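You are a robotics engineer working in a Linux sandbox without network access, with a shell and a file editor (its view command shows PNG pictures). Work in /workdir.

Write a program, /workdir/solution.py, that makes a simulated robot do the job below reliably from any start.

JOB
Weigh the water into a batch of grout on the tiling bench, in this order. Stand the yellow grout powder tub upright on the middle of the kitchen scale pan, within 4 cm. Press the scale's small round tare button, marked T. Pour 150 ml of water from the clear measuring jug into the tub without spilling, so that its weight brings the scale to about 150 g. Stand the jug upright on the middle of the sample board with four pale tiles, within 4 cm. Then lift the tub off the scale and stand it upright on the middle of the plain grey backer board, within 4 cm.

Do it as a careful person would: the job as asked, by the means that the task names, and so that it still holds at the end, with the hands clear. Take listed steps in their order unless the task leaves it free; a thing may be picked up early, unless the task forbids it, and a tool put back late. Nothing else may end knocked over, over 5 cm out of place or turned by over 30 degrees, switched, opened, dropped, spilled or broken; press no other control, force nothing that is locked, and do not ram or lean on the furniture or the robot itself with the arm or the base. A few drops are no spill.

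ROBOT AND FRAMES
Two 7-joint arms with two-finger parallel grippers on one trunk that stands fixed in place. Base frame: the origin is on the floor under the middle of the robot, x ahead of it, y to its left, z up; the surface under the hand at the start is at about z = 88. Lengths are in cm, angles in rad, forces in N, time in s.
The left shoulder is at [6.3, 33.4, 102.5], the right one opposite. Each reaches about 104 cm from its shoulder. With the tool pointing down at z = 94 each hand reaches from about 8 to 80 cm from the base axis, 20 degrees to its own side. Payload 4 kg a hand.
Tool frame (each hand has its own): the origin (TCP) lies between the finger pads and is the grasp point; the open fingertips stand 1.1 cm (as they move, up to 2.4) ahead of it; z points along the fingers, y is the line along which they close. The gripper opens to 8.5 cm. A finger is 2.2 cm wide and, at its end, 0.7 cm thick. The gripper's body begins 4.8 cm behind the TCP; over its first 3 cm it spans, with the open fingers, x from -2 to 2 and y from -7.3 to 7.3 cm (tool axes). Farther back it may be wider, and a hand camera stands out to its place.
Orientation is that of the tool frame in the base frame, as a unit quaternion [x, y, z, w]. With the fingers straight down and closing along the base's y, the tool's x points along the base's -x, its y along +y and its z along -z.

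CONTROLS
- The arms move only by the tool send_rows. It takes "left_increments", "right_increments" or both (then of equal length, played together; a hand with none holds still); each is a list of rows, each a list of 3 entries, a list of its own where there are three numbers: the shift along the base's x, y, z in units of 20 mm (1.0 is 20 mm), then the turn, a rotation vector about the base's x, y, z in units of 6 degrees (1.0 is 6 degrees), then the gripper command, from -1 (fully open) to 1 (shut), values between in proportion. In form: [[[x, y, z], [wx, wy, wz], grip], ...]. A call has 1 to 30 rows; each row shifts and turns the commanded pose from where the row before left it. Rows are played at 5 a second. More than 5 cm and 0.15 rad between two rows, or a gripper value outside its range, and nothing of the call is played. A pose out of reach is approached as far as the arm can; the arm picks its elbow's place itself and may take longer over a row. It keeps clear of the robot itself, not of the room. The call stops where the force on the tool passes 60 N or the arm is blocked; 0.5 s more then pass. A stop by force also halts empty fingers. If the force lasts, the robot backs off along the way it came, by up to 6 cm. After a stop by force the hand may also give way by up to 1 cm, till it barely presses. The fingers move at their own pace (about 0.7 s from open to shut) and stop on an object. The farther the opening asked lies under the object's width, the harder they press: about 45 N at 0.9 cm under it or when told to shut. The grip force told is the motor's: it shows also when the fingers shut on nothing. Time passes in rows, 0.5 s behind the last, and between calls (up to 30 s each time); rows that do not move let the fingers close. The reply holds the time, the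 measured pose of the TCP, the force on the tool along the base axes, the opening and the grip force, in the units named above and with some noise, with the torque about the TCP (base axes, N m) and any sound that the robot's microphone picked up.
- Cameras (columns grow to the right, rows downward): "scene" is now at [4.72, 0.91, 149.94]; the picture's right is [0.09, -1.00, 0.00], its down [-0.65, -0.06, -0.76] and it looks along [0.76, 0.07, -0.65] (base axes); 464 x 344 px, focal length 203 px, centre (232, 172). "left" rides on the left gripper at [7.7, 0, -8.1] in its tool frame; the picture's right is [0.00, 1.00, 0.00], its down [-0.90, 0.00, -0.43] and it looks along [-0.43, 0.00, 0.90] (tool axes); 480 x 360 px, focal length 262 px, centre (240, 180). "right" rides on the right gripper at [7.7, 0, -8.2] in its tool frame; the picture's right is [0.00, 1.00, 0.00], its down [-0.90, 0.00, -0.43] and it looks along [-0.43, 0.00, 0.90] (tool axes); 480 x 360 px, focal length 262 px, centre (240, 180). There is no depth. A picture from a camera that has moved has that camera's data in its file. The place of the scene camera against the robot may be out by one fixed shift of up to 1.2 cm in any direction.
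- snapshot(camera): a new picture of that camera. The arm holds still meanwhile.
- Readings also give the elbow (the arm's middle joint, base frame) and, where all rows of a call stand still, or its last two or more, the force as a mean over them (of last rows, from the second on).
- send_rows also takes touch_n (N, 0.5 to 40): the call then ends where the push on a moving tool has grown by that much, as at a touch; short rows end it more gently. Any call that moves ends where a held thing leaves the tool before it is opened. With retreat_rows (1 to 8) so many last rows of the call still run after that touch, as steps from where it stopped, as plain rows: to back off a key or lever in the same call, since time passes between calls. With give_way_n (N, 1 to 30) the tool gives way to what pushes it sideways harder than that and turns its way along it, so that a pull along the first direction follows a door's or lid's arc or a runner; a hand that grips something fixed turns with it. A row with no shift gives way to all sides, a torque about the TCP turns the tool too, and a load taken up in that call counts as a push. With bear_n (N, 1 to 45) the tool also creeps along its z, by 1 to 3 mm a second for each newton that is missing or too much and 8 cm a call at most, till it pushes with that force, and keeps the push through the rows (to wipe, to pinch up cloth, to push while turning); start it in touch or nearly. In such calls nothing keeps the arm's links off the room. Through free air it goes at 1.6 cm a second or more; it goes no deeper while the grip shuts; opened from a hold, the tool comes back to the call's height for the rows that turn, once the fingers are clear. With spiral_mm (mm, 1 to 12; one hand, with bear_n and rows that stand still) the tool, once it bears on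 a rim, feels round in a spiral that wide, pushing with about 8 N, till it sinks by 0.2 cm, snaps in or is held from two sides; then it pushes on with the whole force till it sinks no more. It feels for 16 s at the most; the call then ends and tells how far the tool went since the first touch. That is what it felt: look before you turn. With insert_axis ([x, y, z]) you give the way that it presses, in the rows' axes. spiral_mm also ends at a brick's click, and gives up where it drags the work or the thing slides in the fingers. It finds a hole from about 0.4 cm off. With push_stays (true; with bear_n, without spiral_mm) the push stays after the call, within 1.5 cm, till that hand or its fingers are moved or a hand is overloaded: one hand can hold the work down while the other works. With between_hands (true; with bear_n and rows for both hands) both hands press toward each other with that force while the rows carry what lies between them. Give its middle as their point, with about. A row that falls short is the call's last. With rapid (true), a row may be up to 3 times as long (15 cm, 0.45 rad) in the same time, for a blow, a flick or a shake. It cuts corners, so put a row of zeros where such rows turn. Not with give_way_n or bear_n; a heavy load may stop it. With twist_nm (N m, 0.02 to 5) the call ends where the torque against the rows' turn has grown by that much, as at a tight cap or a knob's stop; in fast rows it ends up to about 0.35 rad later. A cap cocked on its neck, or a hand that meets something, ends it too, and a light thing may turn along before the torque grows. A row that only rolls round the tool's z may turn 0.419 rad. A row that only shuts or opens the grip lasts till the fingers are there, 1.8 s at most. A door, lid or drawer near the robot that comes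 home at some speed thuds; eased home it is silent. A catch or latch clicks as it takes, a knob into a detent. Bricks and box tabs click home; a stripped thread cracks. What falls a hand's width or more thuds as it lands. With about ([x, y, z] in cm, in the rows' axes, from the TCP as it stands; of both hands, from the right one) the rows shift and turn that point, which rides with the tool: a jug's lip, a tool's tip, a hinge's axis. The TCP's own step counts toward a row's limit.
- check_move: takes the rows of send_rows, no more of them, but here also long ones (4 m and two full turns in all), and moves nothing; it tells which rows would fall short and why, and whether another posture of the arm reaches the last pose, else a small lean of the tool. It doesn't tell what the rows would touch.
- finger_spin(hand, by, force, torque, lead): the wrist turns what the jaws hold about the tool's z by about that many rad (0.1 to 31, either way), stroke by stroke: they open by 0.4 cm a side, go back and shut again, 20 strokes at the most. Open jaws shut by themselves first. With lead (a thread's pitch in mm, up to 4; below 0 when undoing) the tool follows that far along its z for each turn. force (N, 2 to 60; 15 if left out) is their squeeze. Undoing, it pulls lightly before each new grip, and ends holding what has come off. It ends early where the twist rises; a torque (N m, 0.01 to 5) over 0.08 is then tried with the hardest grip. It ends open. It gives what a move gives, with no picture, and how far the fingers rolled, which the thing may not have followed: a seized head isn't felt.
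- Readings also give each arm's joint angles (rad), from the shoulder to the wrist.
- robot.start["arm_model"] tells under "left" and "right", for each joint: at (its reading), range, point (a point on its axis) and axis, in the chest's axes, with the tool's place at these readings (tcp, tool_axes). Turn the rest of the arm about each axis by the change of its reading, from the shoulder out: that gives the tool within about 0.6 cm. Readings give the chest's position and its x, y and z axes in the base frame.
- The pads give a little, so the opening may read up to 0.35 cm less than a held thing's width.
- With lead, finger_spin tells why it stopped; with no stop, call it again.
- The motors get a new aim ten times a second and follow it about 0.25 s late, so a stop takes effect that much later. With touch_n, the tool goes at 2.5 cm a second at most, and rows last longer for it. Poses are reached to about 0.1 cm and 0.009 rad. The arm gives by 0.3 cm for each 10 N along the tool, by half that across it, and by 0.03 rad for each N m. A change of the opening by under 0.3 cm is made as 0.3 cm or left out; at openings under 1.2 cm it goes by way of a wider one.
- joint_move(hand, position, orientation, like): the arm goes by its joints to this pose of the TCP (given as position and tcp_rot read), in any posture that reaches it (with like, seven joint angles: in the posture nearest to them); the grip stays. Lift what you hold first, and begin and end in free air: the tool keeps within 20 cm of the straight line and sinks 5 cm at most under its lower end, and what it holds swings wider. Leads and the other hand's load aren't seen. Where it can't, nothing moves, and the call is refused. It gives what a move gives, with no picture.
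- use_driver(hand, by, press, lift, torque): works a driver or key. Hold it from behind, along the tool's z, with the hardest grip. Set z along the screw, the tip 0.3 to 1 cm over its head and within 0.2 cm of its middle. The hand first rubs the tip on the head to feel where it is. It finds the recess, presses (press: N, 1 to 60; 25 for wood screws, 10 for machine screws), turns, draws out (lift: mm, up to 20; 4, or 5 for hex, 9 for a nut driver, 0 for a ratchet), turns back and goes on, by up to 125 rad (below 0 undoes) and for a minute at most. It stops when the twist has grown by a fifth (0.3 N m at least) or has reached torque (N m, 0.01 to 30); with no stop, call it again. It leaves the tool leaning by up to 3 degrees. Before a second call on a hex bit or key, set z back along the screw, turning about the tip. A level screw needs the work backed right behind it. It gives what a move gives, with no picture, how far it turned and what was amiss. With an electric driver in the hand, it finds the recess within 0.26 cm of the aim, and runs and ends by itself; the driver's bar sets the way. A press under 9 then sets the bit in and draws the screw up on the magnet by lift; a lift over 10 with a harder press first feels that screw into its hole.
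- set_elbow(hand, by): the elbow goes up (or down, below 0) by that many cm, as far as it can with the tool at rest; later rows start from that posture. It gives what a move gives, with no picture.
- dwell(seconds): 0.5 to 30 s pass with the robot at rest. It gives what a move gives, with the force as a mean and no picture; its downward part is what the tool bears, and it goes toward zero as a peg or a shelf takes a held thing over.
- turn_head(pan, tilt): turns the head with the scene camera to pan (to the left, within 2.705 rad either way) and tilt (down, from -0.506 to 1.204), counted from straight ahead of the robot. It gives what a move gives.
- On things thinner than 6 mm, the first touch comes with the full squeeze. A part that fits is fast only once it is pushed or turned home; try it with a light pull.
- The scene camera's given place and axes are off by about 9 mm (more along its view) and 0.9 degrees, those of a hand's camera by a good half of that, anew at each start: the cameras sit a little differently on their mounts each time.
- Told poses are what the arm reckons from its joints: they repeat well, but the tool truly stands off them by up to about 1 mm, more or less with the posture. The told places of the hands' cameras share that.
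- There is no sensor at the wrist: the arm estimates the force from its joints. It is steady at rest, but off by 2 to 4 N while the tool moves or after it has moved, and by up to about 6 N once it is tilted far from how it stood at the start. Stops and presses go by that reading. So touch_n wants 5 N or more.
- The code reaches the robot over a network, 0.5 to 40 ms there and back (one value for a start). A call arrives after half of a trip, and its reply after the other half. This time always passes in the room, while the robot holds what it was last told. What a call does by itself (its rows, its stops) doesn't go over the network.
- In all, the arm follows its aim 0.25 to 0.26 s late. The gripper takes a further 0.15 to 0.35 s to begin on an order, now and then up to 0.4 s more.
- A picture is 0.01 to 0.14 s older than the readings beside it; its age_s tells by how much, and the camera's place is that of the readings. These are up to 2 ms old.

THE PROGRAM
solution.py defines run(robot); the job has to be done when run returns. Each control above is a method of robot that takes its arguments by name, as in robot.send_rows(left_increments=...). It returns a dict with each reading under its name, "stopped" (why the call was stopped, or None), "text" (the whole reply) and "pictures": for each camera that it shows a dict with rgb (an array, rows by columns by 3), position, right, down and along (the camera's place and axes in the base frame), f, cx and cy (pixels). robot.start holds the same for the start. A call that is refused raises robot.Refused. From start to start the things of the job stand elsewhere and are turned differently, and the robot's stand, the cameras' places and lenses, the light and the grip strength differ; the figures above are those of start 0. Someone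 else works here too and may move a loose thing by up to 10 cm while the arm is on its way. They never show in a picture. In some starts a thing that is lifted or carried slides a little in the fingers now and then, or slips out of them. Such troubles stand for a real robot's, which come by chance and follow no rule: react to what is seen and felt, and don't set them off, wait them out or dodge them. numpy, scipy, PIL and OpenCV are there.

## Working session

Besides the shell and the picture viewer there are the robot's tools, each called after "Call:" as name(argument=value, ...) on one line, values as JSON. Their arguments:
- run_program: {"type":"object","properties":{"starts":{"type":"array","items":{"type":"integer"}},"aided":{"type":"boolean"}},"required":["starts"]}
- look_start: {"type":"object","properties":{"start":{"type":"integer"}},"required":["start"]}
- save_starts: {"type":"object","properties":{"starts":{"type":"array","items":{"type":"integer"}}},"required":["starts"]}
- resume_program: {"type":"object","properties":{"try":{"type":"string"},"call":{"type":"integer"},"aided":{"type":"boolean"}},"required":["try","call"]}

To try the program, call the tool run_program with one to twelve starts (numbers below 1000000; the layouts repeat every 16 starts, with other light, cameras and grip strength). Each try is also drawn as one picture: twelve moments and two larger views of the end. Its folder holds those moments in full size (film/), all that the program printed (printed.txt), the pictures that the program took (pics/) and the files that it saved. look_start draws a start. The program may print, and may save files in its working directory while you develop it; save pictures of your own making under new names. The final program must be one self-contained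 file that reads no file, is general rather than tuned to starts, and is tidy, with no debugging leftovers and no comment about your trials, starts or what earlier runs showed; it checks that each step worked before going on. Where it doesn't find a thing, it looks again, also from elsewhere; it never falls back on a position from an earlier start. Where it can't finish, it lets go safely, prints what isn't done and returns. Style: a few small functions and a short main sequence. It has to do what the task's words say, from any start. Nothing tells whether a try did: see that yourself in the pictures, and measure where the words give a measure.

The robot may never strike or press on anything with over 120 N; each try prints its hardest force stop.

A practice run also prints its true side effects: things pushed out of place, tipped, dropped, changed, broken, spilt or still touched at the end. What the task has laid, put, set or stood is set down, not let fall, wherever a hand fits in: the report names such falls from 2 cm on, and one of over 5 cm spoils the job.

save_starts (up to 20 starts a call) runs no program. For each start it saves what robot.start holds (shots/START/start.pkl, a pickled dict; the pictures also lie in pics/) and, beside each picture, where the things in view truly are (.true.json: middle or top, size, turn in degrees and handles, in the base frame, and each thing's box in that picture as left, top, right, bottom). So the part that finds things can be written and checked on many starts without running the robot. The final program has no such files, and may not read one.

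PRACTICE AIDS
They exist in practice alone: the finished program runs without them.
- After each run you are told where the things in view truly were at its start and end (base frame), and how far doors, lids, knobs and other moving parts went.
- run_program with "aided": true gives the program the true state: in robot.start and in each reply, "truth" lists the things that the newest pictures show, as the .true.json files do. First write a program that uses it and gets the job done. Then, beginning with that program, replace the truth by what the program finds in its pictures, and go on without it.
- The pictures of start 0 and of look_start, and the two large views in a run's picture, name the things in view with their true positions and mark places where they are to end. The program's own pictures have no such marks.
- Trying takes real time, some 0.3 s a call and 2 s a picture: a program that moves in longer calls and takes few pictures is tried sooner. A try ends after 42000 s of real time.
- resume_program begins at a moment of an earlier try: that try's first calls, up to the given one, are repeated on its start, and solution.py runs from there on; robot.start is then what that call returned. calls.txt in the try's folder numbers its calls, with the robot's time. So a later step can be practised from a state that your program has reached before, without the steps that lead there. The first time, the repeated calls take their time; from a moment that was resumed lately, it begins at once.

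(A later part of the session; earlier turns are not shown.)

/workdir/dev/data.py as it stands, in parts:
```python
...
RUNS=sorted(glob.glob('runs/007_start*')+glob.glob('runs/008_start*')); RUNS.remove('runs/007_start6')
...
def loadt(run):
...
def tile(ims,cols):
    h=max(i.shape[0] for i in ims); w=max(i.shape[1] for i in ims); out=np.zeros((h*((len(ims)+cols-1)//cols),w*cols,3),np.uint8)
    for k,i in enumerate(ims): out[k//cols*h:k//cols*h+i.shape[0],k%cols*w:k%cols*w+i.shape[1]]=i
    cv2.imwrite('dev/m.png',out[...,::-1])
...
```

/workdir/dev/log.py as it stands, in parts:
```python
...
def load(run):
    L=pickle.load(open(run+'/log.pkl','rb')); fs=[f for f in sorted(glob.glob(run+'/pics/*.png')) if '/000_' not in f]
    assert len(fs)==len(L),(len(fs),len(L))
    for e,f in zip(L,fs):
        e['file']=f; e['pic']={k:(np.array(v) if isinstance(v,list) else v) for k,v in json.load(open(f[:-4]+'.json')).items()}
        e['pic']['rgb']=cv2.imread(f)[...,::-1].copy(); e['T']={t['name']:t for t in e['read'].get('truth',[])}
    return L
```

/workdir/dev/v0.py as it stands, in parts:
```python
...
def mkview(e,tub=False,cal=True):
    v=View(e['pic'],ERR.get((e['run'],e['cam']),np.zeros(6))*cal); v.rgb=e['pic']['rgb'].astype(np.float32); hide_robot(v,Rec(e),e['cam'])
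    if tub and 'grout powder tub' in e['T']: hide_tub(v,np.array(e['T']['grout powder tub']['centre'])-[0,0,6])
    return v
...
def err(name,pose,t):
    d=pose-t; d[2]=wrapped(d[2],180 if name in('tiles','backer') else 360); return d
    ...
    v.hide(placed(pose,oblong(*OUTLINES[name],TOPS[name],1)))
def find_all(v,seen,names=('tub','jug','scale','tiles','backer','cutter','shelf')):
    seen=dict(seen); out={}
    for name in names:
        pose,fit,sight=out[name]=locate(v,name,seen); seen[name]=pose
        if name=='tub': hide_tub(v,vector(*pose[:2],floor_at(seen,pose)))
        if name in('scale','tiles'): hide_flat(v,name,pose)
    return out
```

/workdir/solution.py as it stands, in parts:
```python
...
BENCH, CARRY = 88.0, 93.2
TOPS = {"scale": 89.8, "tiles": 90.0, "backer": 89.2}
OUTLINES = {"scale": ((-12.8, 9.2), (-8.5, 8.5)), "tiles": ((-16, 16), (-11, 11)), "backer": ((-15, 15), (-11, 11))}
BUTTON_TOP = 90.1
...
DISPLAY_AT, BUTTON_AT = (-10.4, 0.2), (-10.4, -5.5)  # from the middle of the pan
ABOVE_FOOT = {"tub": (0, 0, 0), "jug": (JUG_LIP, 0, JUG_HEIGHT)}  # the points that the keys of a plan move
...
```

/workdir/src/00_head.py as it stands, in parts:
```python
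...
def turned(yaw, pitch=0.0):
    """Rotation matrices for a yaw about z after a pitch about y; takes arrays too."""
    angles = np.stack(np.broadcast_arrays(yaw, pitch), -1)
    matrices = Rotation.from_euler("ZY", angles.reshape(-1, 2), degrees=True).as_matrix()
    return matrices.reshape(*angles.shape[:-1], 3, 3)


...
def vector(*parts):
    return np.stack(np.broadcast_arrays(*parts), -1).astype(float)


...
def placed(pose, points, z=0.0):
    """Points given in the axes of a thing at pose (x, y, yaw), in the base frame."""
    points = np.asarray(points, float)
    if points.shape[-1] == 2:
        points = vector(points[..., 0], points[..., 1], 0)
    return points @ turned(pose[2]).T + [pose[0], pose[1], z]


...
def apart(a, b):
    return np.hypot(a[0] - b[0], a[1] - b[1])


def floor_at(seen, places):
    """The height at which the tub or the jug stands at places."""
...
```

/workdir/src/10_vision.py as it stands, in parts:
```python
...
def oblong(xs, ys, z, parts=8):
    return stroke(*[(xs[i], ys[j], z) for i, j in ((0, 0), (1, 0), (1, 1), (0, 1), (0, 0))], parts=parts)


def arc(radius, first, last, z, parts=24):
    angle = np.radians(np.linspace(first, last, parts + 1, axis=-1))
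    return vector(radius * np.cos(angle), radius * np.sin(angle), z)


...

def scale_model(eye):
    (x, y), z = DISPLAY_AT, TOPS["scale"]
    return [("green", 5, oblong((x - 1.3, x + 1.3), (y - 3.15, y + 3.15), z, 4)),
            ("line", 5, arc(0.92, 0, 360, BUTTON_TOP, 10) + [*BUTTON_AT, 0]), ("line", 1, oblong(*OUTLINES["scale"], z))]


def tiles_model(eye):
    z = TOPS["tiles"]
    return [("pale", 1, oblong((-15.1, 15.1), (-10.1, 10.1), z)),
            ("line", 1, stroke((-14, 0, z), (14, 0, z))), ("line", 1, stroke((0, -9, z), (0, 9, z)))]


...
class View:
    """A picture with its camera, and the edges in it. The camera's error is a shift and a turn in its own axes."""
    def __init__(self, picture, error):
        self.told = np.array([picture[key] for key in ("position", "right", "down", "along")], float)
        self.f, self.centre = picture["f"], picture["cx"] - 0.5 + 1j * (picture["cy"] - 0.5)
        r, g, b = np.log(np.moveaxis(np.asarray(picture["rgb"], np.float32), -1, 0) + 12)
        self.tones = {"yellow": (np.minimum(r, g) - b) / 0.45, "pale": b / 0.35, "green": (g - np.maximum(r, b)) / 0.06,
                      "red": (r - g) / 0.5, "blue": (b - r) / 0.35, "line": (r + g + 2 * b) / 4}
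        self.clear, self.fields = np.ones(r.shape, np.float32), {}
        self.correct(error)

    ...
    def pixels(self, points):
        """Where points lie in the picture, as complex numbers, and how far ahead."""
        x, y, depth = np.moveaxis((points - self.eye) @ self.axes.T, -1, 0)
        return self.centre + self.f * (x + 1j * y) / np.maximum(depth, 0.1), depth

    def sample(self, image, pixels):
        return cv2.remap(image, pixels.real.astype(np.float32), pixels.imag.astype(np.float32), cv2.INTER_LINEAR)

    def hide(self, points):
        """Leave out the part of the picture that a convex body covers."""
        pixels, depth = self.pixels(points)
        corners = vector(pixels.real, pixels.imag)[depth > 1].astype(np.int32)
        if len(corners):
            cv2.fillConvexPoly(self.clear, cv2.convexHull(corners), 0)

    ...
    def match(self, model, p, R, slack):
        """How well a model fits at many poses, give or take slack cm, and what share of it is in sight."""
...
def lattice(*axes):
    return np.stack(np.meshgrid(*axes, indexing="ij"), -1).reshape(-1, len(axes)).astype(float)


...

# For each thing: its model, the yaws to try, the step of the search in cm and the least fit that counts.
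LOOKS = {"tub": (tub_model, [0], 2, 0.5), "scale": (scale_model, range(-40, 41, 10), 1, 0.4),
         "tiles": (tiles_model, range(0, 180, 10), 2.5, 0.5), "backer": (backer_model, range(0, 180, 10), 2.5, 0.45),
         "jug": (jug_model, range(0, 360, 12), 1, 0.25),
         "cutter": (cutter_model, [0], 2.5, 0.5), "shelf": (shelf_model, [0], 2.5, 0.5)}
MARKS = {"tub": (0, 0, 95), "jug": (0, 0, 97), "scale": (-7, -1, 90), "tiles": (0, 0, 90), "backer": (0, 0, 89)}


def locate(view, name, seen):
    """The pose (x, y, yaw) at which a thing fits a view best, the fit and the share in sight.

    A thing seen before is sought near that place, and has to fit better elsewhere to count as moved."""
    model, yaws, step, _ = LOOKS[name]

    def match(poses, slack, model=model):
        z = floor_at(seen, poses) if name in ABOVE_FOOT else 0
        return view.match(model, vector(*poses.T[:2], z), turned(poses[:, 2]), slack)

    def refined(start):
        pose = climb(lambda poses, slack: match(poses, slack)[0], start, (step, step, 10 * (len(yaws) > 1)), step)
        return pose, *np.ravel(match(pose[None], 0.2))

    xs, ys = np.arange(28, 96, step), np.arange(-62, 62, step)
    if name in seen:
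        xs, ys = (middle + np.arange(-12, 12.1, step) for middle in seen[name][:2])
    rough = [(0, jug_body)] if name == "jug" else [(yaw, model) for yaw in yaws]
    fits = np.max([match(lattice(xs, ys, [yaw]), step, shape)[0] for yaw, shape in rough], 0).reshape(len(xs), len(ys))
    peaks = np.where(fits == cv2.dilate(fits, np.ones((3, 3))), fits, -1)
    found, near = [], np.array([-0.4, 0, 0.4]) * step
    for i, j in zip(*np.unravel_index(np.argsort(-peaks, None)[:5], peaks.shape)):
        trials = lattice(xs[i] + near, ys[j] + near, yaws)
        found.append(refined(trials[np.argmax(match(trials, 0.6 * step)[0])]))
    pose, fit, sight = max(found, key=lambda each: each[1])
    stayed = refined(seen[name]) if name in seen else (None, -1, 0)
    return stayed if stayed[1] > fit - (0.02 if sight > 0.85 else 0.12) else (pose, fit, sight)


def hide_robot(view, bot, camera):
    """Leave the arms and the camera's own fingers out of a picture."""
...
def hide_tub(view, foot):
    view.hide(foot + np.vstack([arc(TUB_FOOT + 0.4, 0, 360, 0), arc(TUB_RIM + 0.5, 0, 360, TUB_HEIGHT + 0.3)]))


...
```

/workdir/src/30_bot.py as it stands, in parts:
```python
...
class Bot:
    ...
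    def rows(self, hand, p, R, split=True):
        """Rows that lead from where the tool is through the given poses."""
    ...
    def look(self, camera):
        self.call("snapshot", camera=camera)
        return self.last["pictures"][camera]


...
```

View /workdir/dev/m.png

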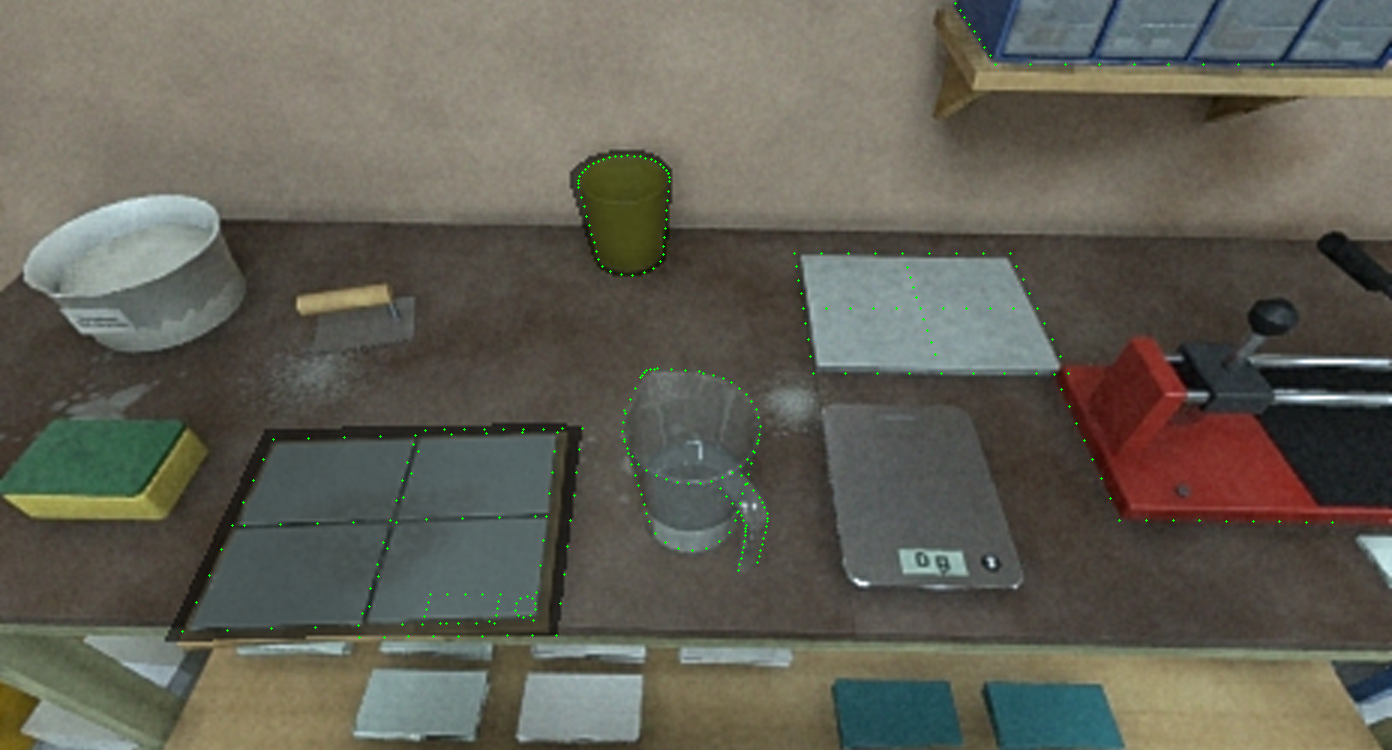

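```bash
cd /workdir && cat > dev/v2.py <<'EOF'
exec(open('dev/v0.py').read())
ims=[]
for run in RUNS:
    e=loadt(run)[1]; v=mkview(e); t=e['true']['scale']
    P=lattice(t[0]+np.arange(-4,4,0.2),t[1]+np.arange(-3,3,0.2),[t[2]]); f=v.match(scale_model,vector(*P.T[:2],0),turned(P[:,2]),0.2)[0]; b=P[f.argmax()]
    parts=[v.match(lambda eye:[scale_model(eye)[k]],vector(*b[:2],0)[None],turned(b[2:]),0.2)[0][0] for k in range(3)]
    print(run[5:],b-t,round(f.max(),2),np.array(parts))
    X,Y=np.meshgrid(np.arange(11,-15,-0.1),np.arange(10,-10,-0.1),indexing='ij'); px,_=v.pixels(placed(b,vector(X,Y,89.8)))
    im=v.sample(v.rgb,px).astype(np.uint8); g=np.clip(128+50*v.sample(v.tones['green'],px),0,255).astype(np.uint8)
    for kind,w,line in scale_model(0):
        for q in line: im[int((11-q[0])*10),int((10-q[1])*10)]=(255,0,0)
    ims.append(np.vstack([im,np.dstack([g]*3)[180:]]))
tile(ims,7)
EOF
python3 dev/v2.py
```

```text
007_start0 [ 0.2 -0.2  0. ] 0.68 [0.79 0.33 0.68]
007_start1 [-0.2 -0.4  0. ] 0.68 [0.78 0.35 0.68]
007_start2 [0.2 0.  0. ] 0.7 [0.87 0.36 0.63]
007_start4 [0.2 0.2 0. ] 0.69 [0.78 0.53 0.65]
007_start5 [0.4 0.  0. ] 0.74 [0.83 0.57 0.68]
007_start7 [-0.4  0.   0. ] 0.69 [0.83 0.39 0.65]
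007_start8 [ 0.2 -1.   0. ] 0.39 [0.13 0.37 0.71]
008_start10 [ 0.6 -0.4  0. ] 0.69 [0.8  0.43 0.66]
008_start101 [-0.2  0.   0. ] 0.7 [0.85 0.3  0.68]
008_start11 [0.  0.2 0. ] 0.68 [0.81 0.2  0.71]
008_start12 [ 0.  -0.4  0. ] 0.69 [0.78 0.4  0.7 ]
008_start14 [ 0.4 -0.2  0. ] 0.68 [0.81 0.36 0.65]
008_start15 [-0.2 -0.4  0. ] 0.67 [0.76 0.33 0.7 ]
008_start204 [0.  0.4 0. ] 0.69 [0.81 0.36 0.66]
008_start29 [0. 0. 0.] 0.62 [0.61 0.36 0.72]
008_start3 [-0.2 -0.6  0. ] 0.67 [0.83 0.44 0.57]
008_start318 [ 0.8 -0.2  0. ] 0.65 [0.74 0.4  0.62]
008_start6 [0.2 0.  0. ] 0.63 [0.72 0.3  0.64]
008_start9 [ 0.  -0.2  0. ] 0.71 [0.87 0.41 0.63]
```

View /workdir/dev/m.png

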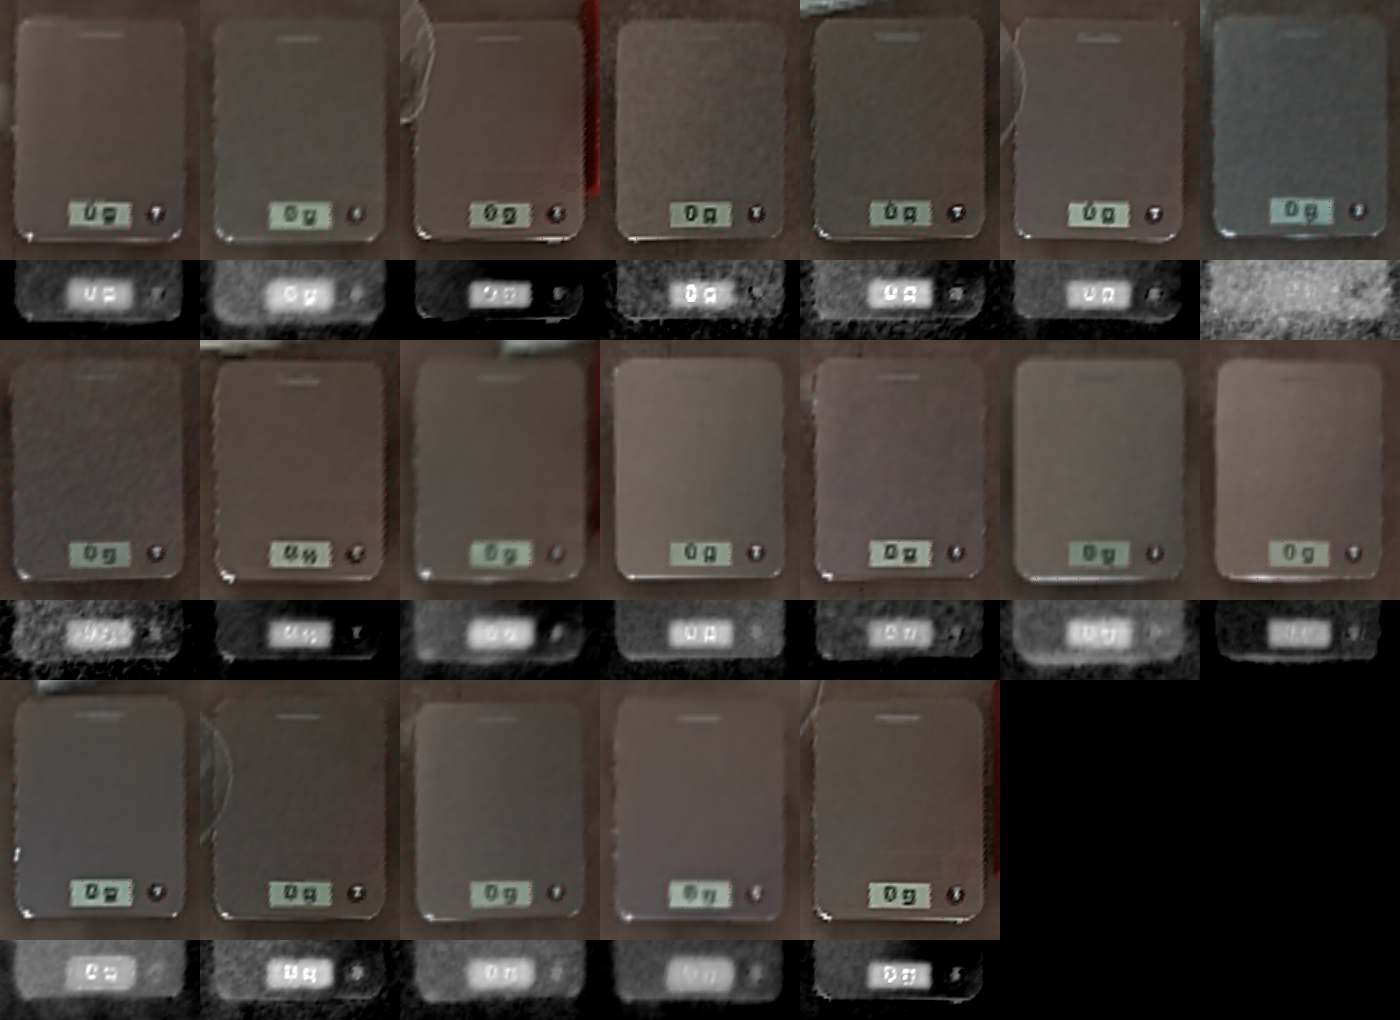

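```bash
cd /workdir && python3 - <<'EOF'
s=open('src/10_vision.py').read()
s=s.replace('"green": (g - np.maximum(r, b)) / 0.06','"green": (g - (r + b) / 2) / 0.06')
a=s.index('def scale_model'); b=s.index('def tiles_model')
s=s[:a]+'''def scale_model(eye):
    display = oblong((-1.3, 1.3), (-3.15, 3.15), TOPS["scale"], 4) + [*DISPLAY_AT, 0]
    return [("green", 4, display), ("line", 2, display), ("line", 4, arc(0.92, 0, 360, BUTTON_TOP, 10) + [*BUTTON_AT, 0]),
            ("line", 1, oblong(*OUTLINES["scale"], TOPS["scale"]))]


'''+s[b:]
a=s.index('# For each thing: its model'); b=s.index('def locate(')
s=s[:a]+'''# For each thing: its model, the yaws to try, the step of the search in cm and the least fit that counts.
LOOKS = {"tub": (tub_model, [0], 2, 0.3), "jug": (jug_model, range(0, 360, 12), 1, 0.27),
         "tiles": (tiles_model, range(0, 180, 10), 2.5, 0.45), "scale": (scale_model, range(-40, 41, 10), 1, 0.45),
         "backer": (backer_model, range(0, 180, 10), 2.5, 0.45),
         "cutter": (cutter_model, [0], 2.5, 0.5), "shelf": (shelf_model, [0], 2.5, 0.5)}
# The middle of what shows best of each loose thing.
MARKS = {"tub": (0, 0, 95), "jug": (0, 0, 97), "scale": (-7, -1, 90), "tiles": (0, 0, 90), "backer": (0, 0, 89)}


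'''+s[b:]
s+='''

def view_of(bot, camera):
    view = View(bot.look(camera), bot.errors[camera])
    hide_robot(view, bot, camera)
    return view


def sightings(view, seen, names):
    """The things that a view shows, each with its pose and with how many cm that may be off."""
    found, seen = {}, dict(seen)
    for name in names:
        pose, fit, sight = locate(view, name, seen)
        if fit > LOOKS[name][3] and sight > 0.4:
            ray = view.eye - placed(pose, MARKS.get(name, (0, 0, BENCH)))
            distance = np.linalg.norm(ray)
            found[name], seen[name] = (pose, (0.1 + 0.006 * distance) * distance / max(ray[2], 1) / np.sqrt(sight)), pose
        if name == "tub" and name in seen:
            hide_tub(view, vector(*seen[name][:2], floor_at(seen, seen[name])))
        if name in TOPS and name in seen:
            view.hide(placed(seen[name], oblong(*OUTLINES[name], TOPS[name], 1)))
    return found


def notice(bot, seen, camera):
    """Take a picture and note what it tells better than was known; returns the names of the things found."""
    view = view_of(bot, camera)
    if bot.held == "tub":
        hide_tub(view, load_pose(bot, bot.plan)[0])
    found = sightings(view, seen, [name for name in LOOKS if name != bot.held and (name in MARKS or name not in seen)])
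    for name, (pose, doubt) in found.items():
        if name not in seen or doubt < max(0.6, bot.doubts[name]) or apart(pose, seen[name]) > 2.5 * doubt:
            seen[name], bot.doubts[name] = pose, doubt
    return set(found)
'''
open('src/10_vision.py','w').write(s)
EOF
sed -i "s/names=('tub','jug','scale','tiles','backer','cutter','shelf')/names=LOOKS/" dev/v0.py
python3 dev/v1.py | tail -7
cat > dev/v12.py <<'EOF'
exec(open('dev/v0.py').read())
res=[]
for run in RUNS[int(sys.argv[1])::2]:
    L=loadt(run); prev=None
    for e in L[1:]:
        if 'well_held' in e['tag'] or 'offset' in e: continue
        v=mkview(e,tub=e['held']=='tub'); seen=dict(e['true'])
        # one thing is believed to be elsewhere in every other look
        moved=None
        if len(sys.argv)>2:
            rng=np.random.default_rng(e['i']); moved=[k for k in MARKS if k!=e['held']][rng.integers(4+(e['held'] is None))]; a=rng.uniform(0,6.3); seen[moved]=seen[moved]+[*(rng.uniform(3,10)*np.array([np.cos(a),np.sin(a)])),rng.uniform(-15,15)*(moved!='tub')]
        t0=time.time(); orig=locate; fits={}
        def spy(view,name,s):
            t=e['true'][name]; z=floor_at(e['true'],t) if name in ABOVE_FOOT else 0
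            s0=view.match(LOOKS[name][0],vector(t[0],t[1],z)[None],turned(t[2:]),0.2)[1][0]
            o=orig(view,name,s); fits[name]=(*o,s0); return o
        locate=spy; found=sightings(v,seen,[k for k in MARKS if k!=e['held']]); locate=orig
        for k,(pose,fit,sight,s0) in fits.items():
            if moved in(None,k): res.append(dict(run=run,i=e['i'],tag=e['tag'],cam=e['cam'],name=k,d=err(k,pose,e['true'][k]),fit=fit,sight=sight,sight0=s0,doubt=found[k][1] if k in found else None,t=time.time()-t0,off=apart(seen[k],e['true'][k])))
pickle.dump(res,open(f'dev/hand{sys.argv[1]}.pkl','wb'))
EOF
cat > dev/v13.py <<'EOF'
import pickle,numpy as np,collections
np.set_printoptions(precision=2,suppress=True,linewidth=170)
R=pickle.load(open('dev/hand0.pkl','rb'))+pickle.load(open('dev/hand1.pkl','rb')); print('time',np.percentile([r['t'] for r in R],[50,100]))
for head in(True,False):
  for name in ['tub','jug','scale','tiles','backer']:
    rs=[r for r in R if r['name']==name and (r['cam']=='scene')==head]; F=[r for r in rs if r['doubt']]; e=lambda r:np.hypot(*r['d'][:2])
    close=[r for r in F if r['doubt']<0.6]; false=[r for r in F if e(r)>2.5*r['doubt']]; miss=[r for r in rs if not r['doubt'] and r['sight0']>0.6]
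    print('head' if head else 'hand',name,'found',len(F),'missed',len(miss),'false',len(false),'close',len(close),np.percentile([e(r) for r in close] or [0],[50,95,100]),'yaw',np.percentile([abs(r['d'][2]) for r in close] or [0],[95,100]),'doubt',np.percentile([r['doubt'] for r in F],[50,95]))
    for r in false[:4]: print('   false',r['run'][5:],r['i'],r['tag'][:28],r['d'],'fit %.2f sight %.2f true %.2f doubt %.1f'%(r['fit'],r['sight'],r['sight0'],r['doubt']))
    for r in miss[:2]: print('   miss',r['run'][5:],r['i'],r['tag'][:28],r['d'],'fit %.2f sight %.2f true %.2f'%(r['fit'],r['sight'],r['sight0']))
EOF
time (OMP_NUM_THREADS=1 python3 dev/v12.py 0 & OMP_NUM_THREADS=1 python3 dev/v12.py 1; wait) 2>&1 | tail -5; python3 dev/v13.py
```

```text
tub raw fit [0.5  0.52 0.56] cal err med [-0.2   0.24  0.  ] sd [0.57 0.3  0.  ] fit [0.48 0.52 0.57] sight [1. 1.]
jug raw fit [0.33 0.38 0.44] cal err med [0.12 0.04 0.5 ] sd [ 0.27  0.23 14.  ] fit [0.34 0.38 0.44] sight [0.8 1. ]
tiles raw fit [0.69 0.7  0.75] cal err med [-0.02  0.22 -0.2 ] sd [0.33 0.27 0.49] fit [0.69 0.72 0.76] sight [1. 1.]
scale raw fit [0.55 0.58 0.62] cal err med [ 0.02 -0.02  0.6 ] sd [0.3  0.28 0.64] fit [0.59 0.6  0.62] sight [1. 1.]
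backer raw fit [0.5  0.63 0.68] cal err med [-0.15  0.15  0.1 ] sd [0.32 0.33 0.68] fit [0.6  0.66 0.71] sight [1. 1.]
cutter raw fit [0.6  0.64 0.68] cal err med [-0.07  0.03  0.  ] sd [0.44 0.38 0.  ] fit [0.63 0.65 0.68] sight [0.93 1.  ]
shelf raw fit [0.64 0.67 0.71] cal err med [-0.33  0.1   0.  ] sd [0.89 0.46 0.  ] fit [0.65 0.67 0.71] sight [0.88 1.  ]
time [0.3  0.68]
head tub found 466 missed 0 false 0 close 0 [0. 0. 0.] yaw [0. 0.] doubt [0.81 1.21]
head jug found 458 missed 0 false 3 close 69 [ 0.32  0.69 13.85] yaw [  1.9 103.8] doubt [0.65 0.84]
   false 007_start8 44 stand_tub/take_hold [-11.19  10.72  83.6 ] fit 0.28 sight 0.74 true 0.12 doubt 0.8
   false 007_start8 46 stand_tub/take_hold [ -9.13 -12.22 -78.2 ] fit 0.30 sight 0.62 true 0.14 doubt 0.7
   false 007_start8 49 stand_tub/deliver [ -5.9  -12.53 103.8 ] fit 0.29 sight 0.90 true 0.10 doubt 0.6
head scale found 243 missed 366 false 0 close 1 [0.34 0.34 0.34] yaw [0.6 0.6] doubt [0.74 0.8 ]
   miss 007_start0 9 stand_tub/deliver [-0.25 -0.18  1.3 ] fit 0.37 sight 0.92 true 0.92
   miss 007_start0 12 stand_tub/survey [-0.63  0.19  0.7 ] fit 0.39 sight 0.92 true 0.92
head tiles found 586 missed 0 false 0 close 0 [0. 0. 0.] yaw [0. 0.] doubt [0.73 0.89]
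head backer found 547 missed 3 false 0 close 0 [0. 0. 0.] yaw [0. 0.] doubt [1.22 1.5 ]
   miss 007_start2 41 stand_tub/deliver [-0.15  0.48  3.7 ] fit 0.41 sight 0.72 true 0.73
   miss 007_start1 25 add_water/pour [-0.15 -0.15  1.3 ] fit 0.42 sight 0.74 true 0.75
hand tub found 245 missed 10 false 0 close 131 [0.27 0.63 0.89] yaw [0. 0.] doubt [0.56 1.56]
   miss 007_start0 23 add_water/grip_jug/take_hold [-0.74  0.86  0.  ] fit 0.27 sight 0.75 true 0.72
   miss 007_start5 20 add_water/grip_jug/take_hold [-0.26 -0.5   0.  ] fit 0.26 sight 0.58 true 0.67
hand jug found 165 missed 1 false 3 close 139 [ 0.19  0.39 17.61] yaw [  4.3 120.2] doubt [0.4  1.34]
   false 008_start9 5 stand_tub/take_hold/observe/ [   7.5   -14.08 -118.  ] fit 0.32 sight 0.41 true 0.01 doubt 0.7
   false 007_start4 37 stand_tub/take_hold [ 0.19  8.58 74.5 ] fit 0.41 sight 0.94 true 0.89 doubt 3.4
   false 008_start10 7 stand_tub/take_hold/observe/ [ 12.71 -12.19 120.2 ] fit 0.29 sight 0.41 true 0.00 doubt 0.4
   miss 008_start10 66 stand_tub/take_hold/observe/ [  0.06   0.56 -14.3 ] fit 0.27 sight 0.60 true 0.61
hand scale found 203 missed 58 false 0 close 172 [0.23 0.55 0.81] yaw [1.2 2.5] doubt [0.39 1.27]
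   miss 007_start0 11 stand_tub [-0.13 -0.12  0.  ] fit 0.44 sight 0.84 true 0.84
   miss 007_start0 23 add_water/grip_jug/take_hold [-0.19  0.87  3.1 ] fit 0.34 sight 0.81 true 0.81
hand tiles found 36 missed 2 false 0 close 16 [0.27 0.62 0.8 ] yaw [0.83 1.2 ] doubt [0.65 2.19]
   miss 008_start6 25 tare/observe/<genexpr> [ 0.   -0.15  0.  ] fit 0.43 sight 0.62 true 0.62
   miss 008_start6 27 tare/observe/<genexpr> [ 0.   -0.15  0.  ] fit 0.43 sight 0.62 true 0.62
hand backer found 132 missed 10 false 0 close 23 [0.21 0.63 0.77] yaw [0.6 1.3] doubt [0.91 2.06]
   miss 007_start0 39 stand_tub/take_hold [-1.4  0.   0.6] fit 0.45 sight 0.74 true 0.75
   miss 007_start2 23 add_water/grip_jug/take_hold [ 0.45 -0.95  0.  ] fit 0.35 sight 0.76 true 0.78
real	3m5.842s
user	5m44.764s
sys	0m0.863s
```

```bash
cd /workdir && python3 - <<'EOF'
s=open('src/10_vision.py').read()
s=s.replace('"green": (g - (r + b) / 2) / 0.06','"green": (g - r) / 0.06')
s=s.replace("model, yaws, step, _ = LOOKS[name]","model, yaws, step, least = LOOKS[name]")
s=s.replace('''    stayed = refined(seen[name]) if name in seen else (None, -1, 0)
    return stayed if stayed[1] > fit - (0.02 if sight > 0.85 else 0.12) else (pose, fit, sight)
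''','''    if name in seen:
        stayed = refined(seen[name])
        if fit < max(least + 0.06, stayed[1] + (0.02 if sight > 0.85 else 0.12)):
            return stayed
    return pose, fit, sight
''')
s=s.replace('''        if fit > LOOKS[name][3] and sight > 0.4:
            ray = view.eye - placed(pose, MARKS.get(name, (0, 0, BENCH)))
            distance = np.linalg.norm(ray)
            found[name], seen[name] = (pose, (0.1 + 0.006 * distance) * distance / max(ray[2], 1) / np.sqrt(sight)), pose
''','''        ray = view.eye - placed(pose, MARKS.get(name, (0, 0, BENCH)))
        doubt = (0.1 + 1.6 * np.linalg.norm(ray) / view.f) * np.linalg.norm(ray) / max(ray[2], 1) / np.sqrt(sight)
        if fit > LOOKS[name][3] and sight > 0.4 and doubt < 2.2:
            found[name], seen[name] = (pose, doubt), pose
''').replace("apart(pose, seen[name]) > 2.5 * doubt","apart(pose, seen[name]) > 2 * doubt")
s=s.replace("2.5, 0.45)","2.5, 0.4)").replace("1, 0.45)","1, 0.4)")
open('src/10_vision.py','w').write(s)
EOF
sed -i "s/e(r)>2.5\*r/e(r)>2*r/" dev/v13.py
python3 dev/v1.py | tail -7 | grep scale
time (OMP_NUM_THREADS=1 python3 dev/v12.py 0 & OMP_NUM_THREADS=1 python3 dev/v12.py 1; wait) 2>&1 | tail -5; python3 dev/v13.py
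```

```text
scale raw fit [0.62 0.64 0.67] cal err med [ 0.02 -0.04  0.6 ] sd [0.3  0.28 0.67] fit [0.65 0.66 0.68] sight [1. 1.]
time [0.3  0.52]
head tub found 466 missed 0 false 0 close 0 [0. 0. 0.] yaw [0. 0.] doubt [0.99 1.48]
head jug found 455 missed 0 false 0 close 0 [0. 0. 0.] yaw [0. 0.] doubt [0.81 1.07]
head scale found 603 missed 6 false 0 close 0 [0. 0. 0.] yaw [0. 0.] doubt [0.87 1.15]
   miss 007_start0 25 add_water/pour [ 0.44 -0.19 -2.5 ] fit 0.24 sight 0.62 true 0.64
   miss 007_start0 28 add_water/pour [ -0.82  -1.43 -10.6 ] fit 0.14 sight 0.86 true 0.83
head tiles found 588 missed 0 false 0 close 0 [0. 0. 0.] yaw [0. 0.] doubt [0.91 1.1 ]
head backer found 545 missed 2 false 0 close 0 [0. 0. 0.] yaw [0. 0.] doubt [1.48 1.95]
   miss 008_start11 17 stand_tub/deliver/carry/obse [0.  0.  1.9] fit 0.53 sight 0.63 true 0.63
   miss 008_start11 78 stand_tub/deliver/carry/obse [0.15 0.48 1.9 ] fit 0.57 sight 0.65 true 0.65
hand tub found 245 missed 10 false 2 close 131 [0.27 0.63 0.89] yaw [0. 0.] doubt [0.56 1.59]
   false 007_start2 21 add_water/grip_jug/take_hold [ 0.12 -1.62  0.  ] fit 0.35 sight 1.00 true 1.00 doubt 0.7
   false 008_start101 2 inspect/observe/<genexpr> [-1.24 -0.12  0.  ] fit 0.43 sight 0.63 true 0.61 doubt 0.6
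   miss 007_start0 23 add_water/grip_jug/take_hold [-0.74  0.86  0.  ] fit 0.27 sight 0.75 true 0.72
   miss 007_start5 20 add_water/grip_jug/take_hold [-0.26 -0.5   0.  ] fit 0.26 sight 0.58 true 0.67
hand jug found 160 missed 2 false 0 close 138 [0.19 0.38 0.53] yaw [3.79 5.6 ] doubt [0.4  1.28]
   miss 007_start4 37 stand_tub/take_hold [ 0.19  8.58 74.5 ] fit 0.41 sight 0.94 true 0.89
   miss 008_start10 66 stand_tub/take_hold/observe/ [  0.06   0.56 -14.3 ] fit 0.27 sight 0.60 true 0.61
hand scale found 256 missed 8 false 0 close 196 [0.22 0.56 0.81] yaw [1.2 2.5] doubt [0.4  1.35]
   miss 008_start318 31 add_water/grip_jug/take_hold [0.19 0.44 3.1 ] fit 0.32 sight 0.92 true 0.90
   miss 008_start318 57 add_water/deliver/observe/<g [ 0.19  0.07 -0.6 ] fit 0.39 sight 0.92 true 0.92
hand tiles found 41 missed 3 false 0 close 19 [0.23 0.58 0.8 ] yaw [1.26 1.8 ] doubt [0.65 1.98]
   miss 007_start1 13 tare [0.48 0.62 0.6 ] fit 0.47 sight 0.70 true 0.70
   miss 007_start1 15 tare [0.   0.77 4.4 ] fit 0.45 sight 0.74 true 0.70
hand backer found 145 missed 9 false 1 close 24 [0.21 0.62 0.77] yaw [0.6 1.3] doubt [0.92 1.98]
   false 008_start11 82 stand_tub/deliver/let_go/obs [-0.3   1.55 -0.6 ] fit 0.41 sight 0.46 true 0.42 doubt 0.7
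   miss 007_start2 23 add_water/grip_jug/take_hold [ 0.45 -0.95  0.  ] fit 0.35 sight 0.76 true 0.78
   miss 007_start5 37 add_water/pour [-0.17  0.    0.7 ] fit 0.36 sight 0.62 true 0.63
real	3m5.990s
user	5m43.433s
sys	0m0.494s
```

```bash
cd /workdir && cat > dev/d1.py <<'EOF'
exec(open('dev/v0.py').read())
log,seen=pickle.load(open('runs/006_start13/log.pkl','rb'))
VAL=[0,0,0,0,3,4,5,12,12,12,20,21,31,45,52,61,82,86,100,128,135,147,173,184,188,207,209,210,218,221,227,239,240,240,251,254,256,269,272,273,280,284,288,293,296,269,275,279]
def rect(v,pose,s=30):
    Y,X=np.meshgrid(np.arange(3.6,-3.6,-1/s),np.arange(1.7,-1.7,-1/s)); px,_=v.pixels(placed(pose,vector(X+DISPLAY_AT[0],Y+DISPLAY_AT[1],TOPS['scale'])))
    return cv2.remap(v.rgb,px.real.astype(np.float32),px.imag.astype(np.float32),cv2.INTER_CUBIC).clip(0,255).astype(np.uint8)
if __name__=='__main__':
    ims=[]
    for e in log[::2]:
        v=View(e[4],np.zeros(6)); v.rgb=e[4]['rgb'].astype(np.float32); pose=locate(v,'scale',seen)[0]; ims.append(rect(v,pose))
    for run in RUNS[7:]:
        L=loadt(run)
        for e in ([e for e in L if e['tag'].startswith('tare')][1],[e for e in L if 'pour' in e['tag'] and e['cam']=='right'][1]):
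            v=mkview(e,True); ims.append(rect(v,locate(v,'scale',e['true'])[0]))
    tile(ims,8)
EOF
python3 dev/d1.py
```

```text
(no output)
```

View /workdir/dev/m.png

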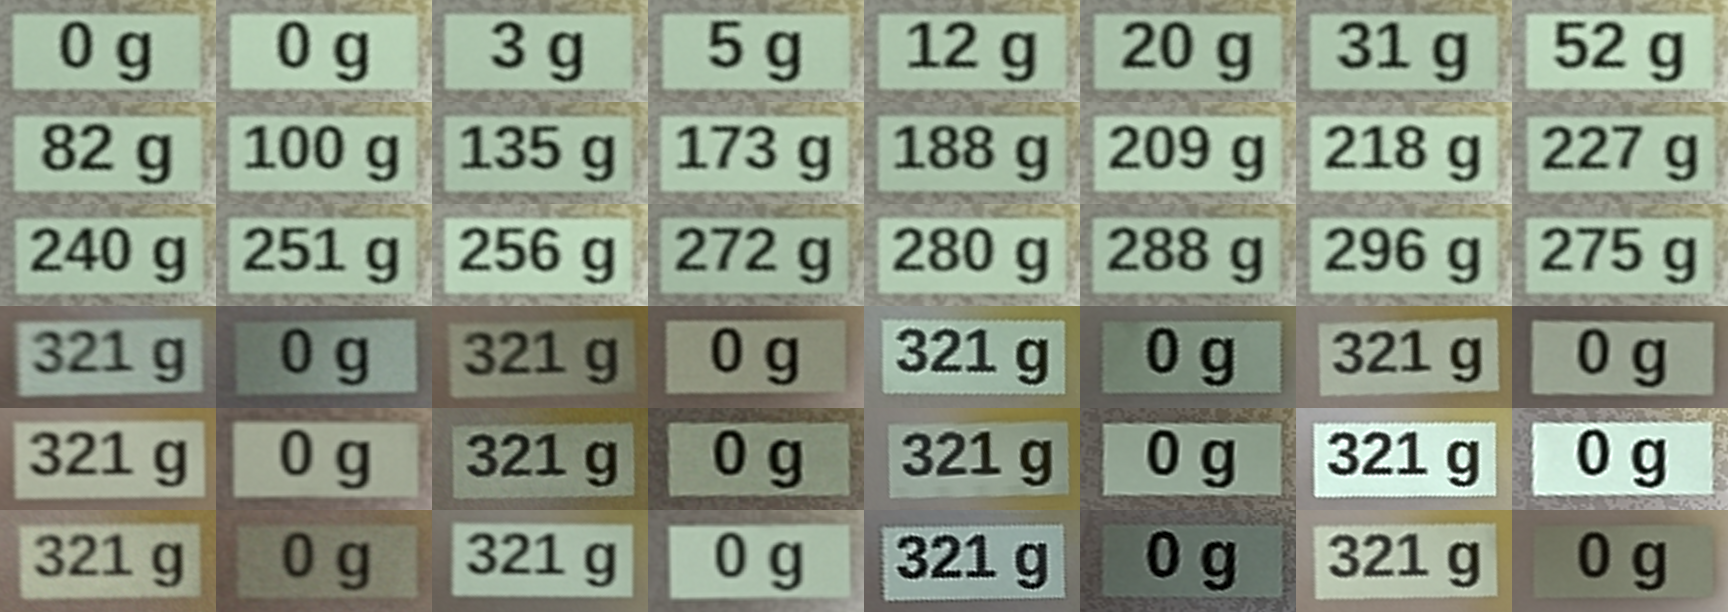

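```bash
cd /workdir
cat > dev/d2.py <<'EOF'
__name__='x'; exec(open('dev/d1.py').read())
from scipy.ndimage import map_coordinates
F=[]
for e,val in zip(log,VAL):
    v=View(e[4],np.zeros(6)); v.rgb=e[4]['rgb'].astype(np.float32); pose=locate(v,'scale',seen)[0]; g=rect(v,pose).mean(2)
    ink=np.clip(1-g/np.percentile(g[20:85,20:195],80),0,1); ink[:18]=0; ink[85:]=0; ink[:,:20]=0; ink[:,196:]=0
    cols=np.where(ink.max(0)>0.45)[0]; gx=cols[-1]; rows=np.where(ink[:,gx-33:gx].max(1)>0.45)[0]; rd=np.where(ink[:,:gx-40].max(1)>0.45)[0]
    F.append((val,ink,cols[0],gx,rows[0],rows[-1],rd[0],rd[-1]))
for n in(1,2,3): print(n,np.mean([f[2:] for f in F if len(str(f[0]))==n],0)/30,np.std([f[2:] for f in F if len(str(f[0]))==n],0)/30)
print([(f[0],f[3]-f[2]) for f in F if f[0] in(0,20,209,280,288,82,86)])
pickle.dump(F,open('dev/frames.pkl','wb'))
EOF
python3 dev/d2.py
```

```text
1 [2.05 5.   1.09 2.69 0.73 2.22] [0.05 0.03 0.02 0.02 0.01 0.02]
2 [1.46 5.64 1.1  2.67 0.73 2.22] [0.04 0.01 0.01 0.01 0.01 0.02]
3 [1.02 6.05 1.13 2.6  0.8  2.19] [0.04 0.04 0.01 0.01 0.01 0.02]
[(0, np.int64(88)), (0, np.int64(88)), (0, np.int64(88)), (0, np.int64(88)), (20, np.int64(126)), (82, np.int64(126)), (86, np.int64(126)), (209, np.int64(152)), (280, np.int64(152)), (288, np.int64(151))]
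```

```bash
cd /workdir && cat > dev/d3.py <<'EOF'
import pickle,numpy as np,cv2,collections
from scipy.ndimage import map_coordinates,gaussian_filter
F=pickle.load(open('dev/frames.pkl','rb')); S=collections.defaultdict(list)
for val,ink,x0,gx,_,_,t,b in F:
    n=len(str(val)); a=1.235 if n<3 else 1.148; im=gaussian_filter(ink,1.0)
    gc=gx/30-0.43*a; yc=(t+b)/60
    for k,ch in enumerate(str(val)+'g'):
        cx=gc if ch=='g' else gc-(n-k+0.55)*a; cy=yc+(0.33*a if ch=='g' else 0)
        v,u=np.meshgrid((np.arange(12)-5.5)/8,(np.arange(8)-3.5)/8,indexing='ij')
        S[ch].append(map_coordinates(im,[(cy+v*a)*30,(cx+u*a)*30],order=1))
T=[np.mean(S[c],0) for c in '0123456789g']; print([len(S[c]) for c in '0123456789g'])
for r in range(12): print('    "'+' '.join(''.join('.:+#'[int(np.clip((x-0.06)/0.72*3+0.5,0,3))] for x in t[r]) for t in T)+'",')
EOF
python3 dev/d3.py
```

```text
[13, 17, 34, 7, 8, 8, 6, 8, 11, 7, 48]
    "........ ........ ........ ........ ........ ........ ........ ........ ........ ........ ...:....",
    "..++#+.. ..:++:.. .:++#+:. .:+##+:. ....+#:. .++++++. ..:+#+:. :++++++: .:++++:. .:++#+.. .+##++#+",
    ".+#::#+. .++##:.. .##::#+. .##::##. ...:##:. .#+::::. .+#+:#+. .::::+#: .#+::+#. .+#::#+. :#+..+#+",
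    ".#+..+#. .:.+#:.. :+:..+#. .::..+#: ..:++#:. .#+..... .#+..... .....++. :#+..+#: :#:..+#. :#:..:#+",
    ":#:..:#: ...+#:.. .....+#. .....++. ..+::#:. .#+:::.. :#:..... ....:#:. .++..++. :#:..:#: :#:..:#+",
    ":#:..:#: ...+#:.. ....+#:. ...+#+:. .:+.:#:. :#####+. :##+##+. ...:#+.. ..####:. :#+..+#: :#:..:#+",
    ":#:..:#: ...+#:.. ...+#+.. ...:+#:. :+:.:#:. .::..+#: :#+..+#: ...+#... .++::++. .+#++##: :#+..+#+",
    ":#:..:#: ...+#:.. ..+#:... .....+#: +#::+#+: .....:#+ :#:..:#: ..:#+... :#:..:#: ..::.:#: .+##++#+",
    ".#+..+#. ...+#:.. .+#:.... :+:..:#: +++++##+ .::..:#: .#+..:#: ..:#:... :#:..:#+ .....+#. .....:#+",
    ".+#::#+. .::+#+:. :##::::. :##::##: ....:#:. :##::##: .+#::##. ..+#:... :#+::+#: .+#::#+. .+:..+#:",
    "..+##+.. .++++++: :++++++: .:+##+:. ....:+:. .:+##+:. ..+##+:. ..++:... .:++++:. .:+#++.. .:#++#+.",
    "........ ........ ........ ........ ........ ........ ........ ........ ........ ........ ...::...",
```

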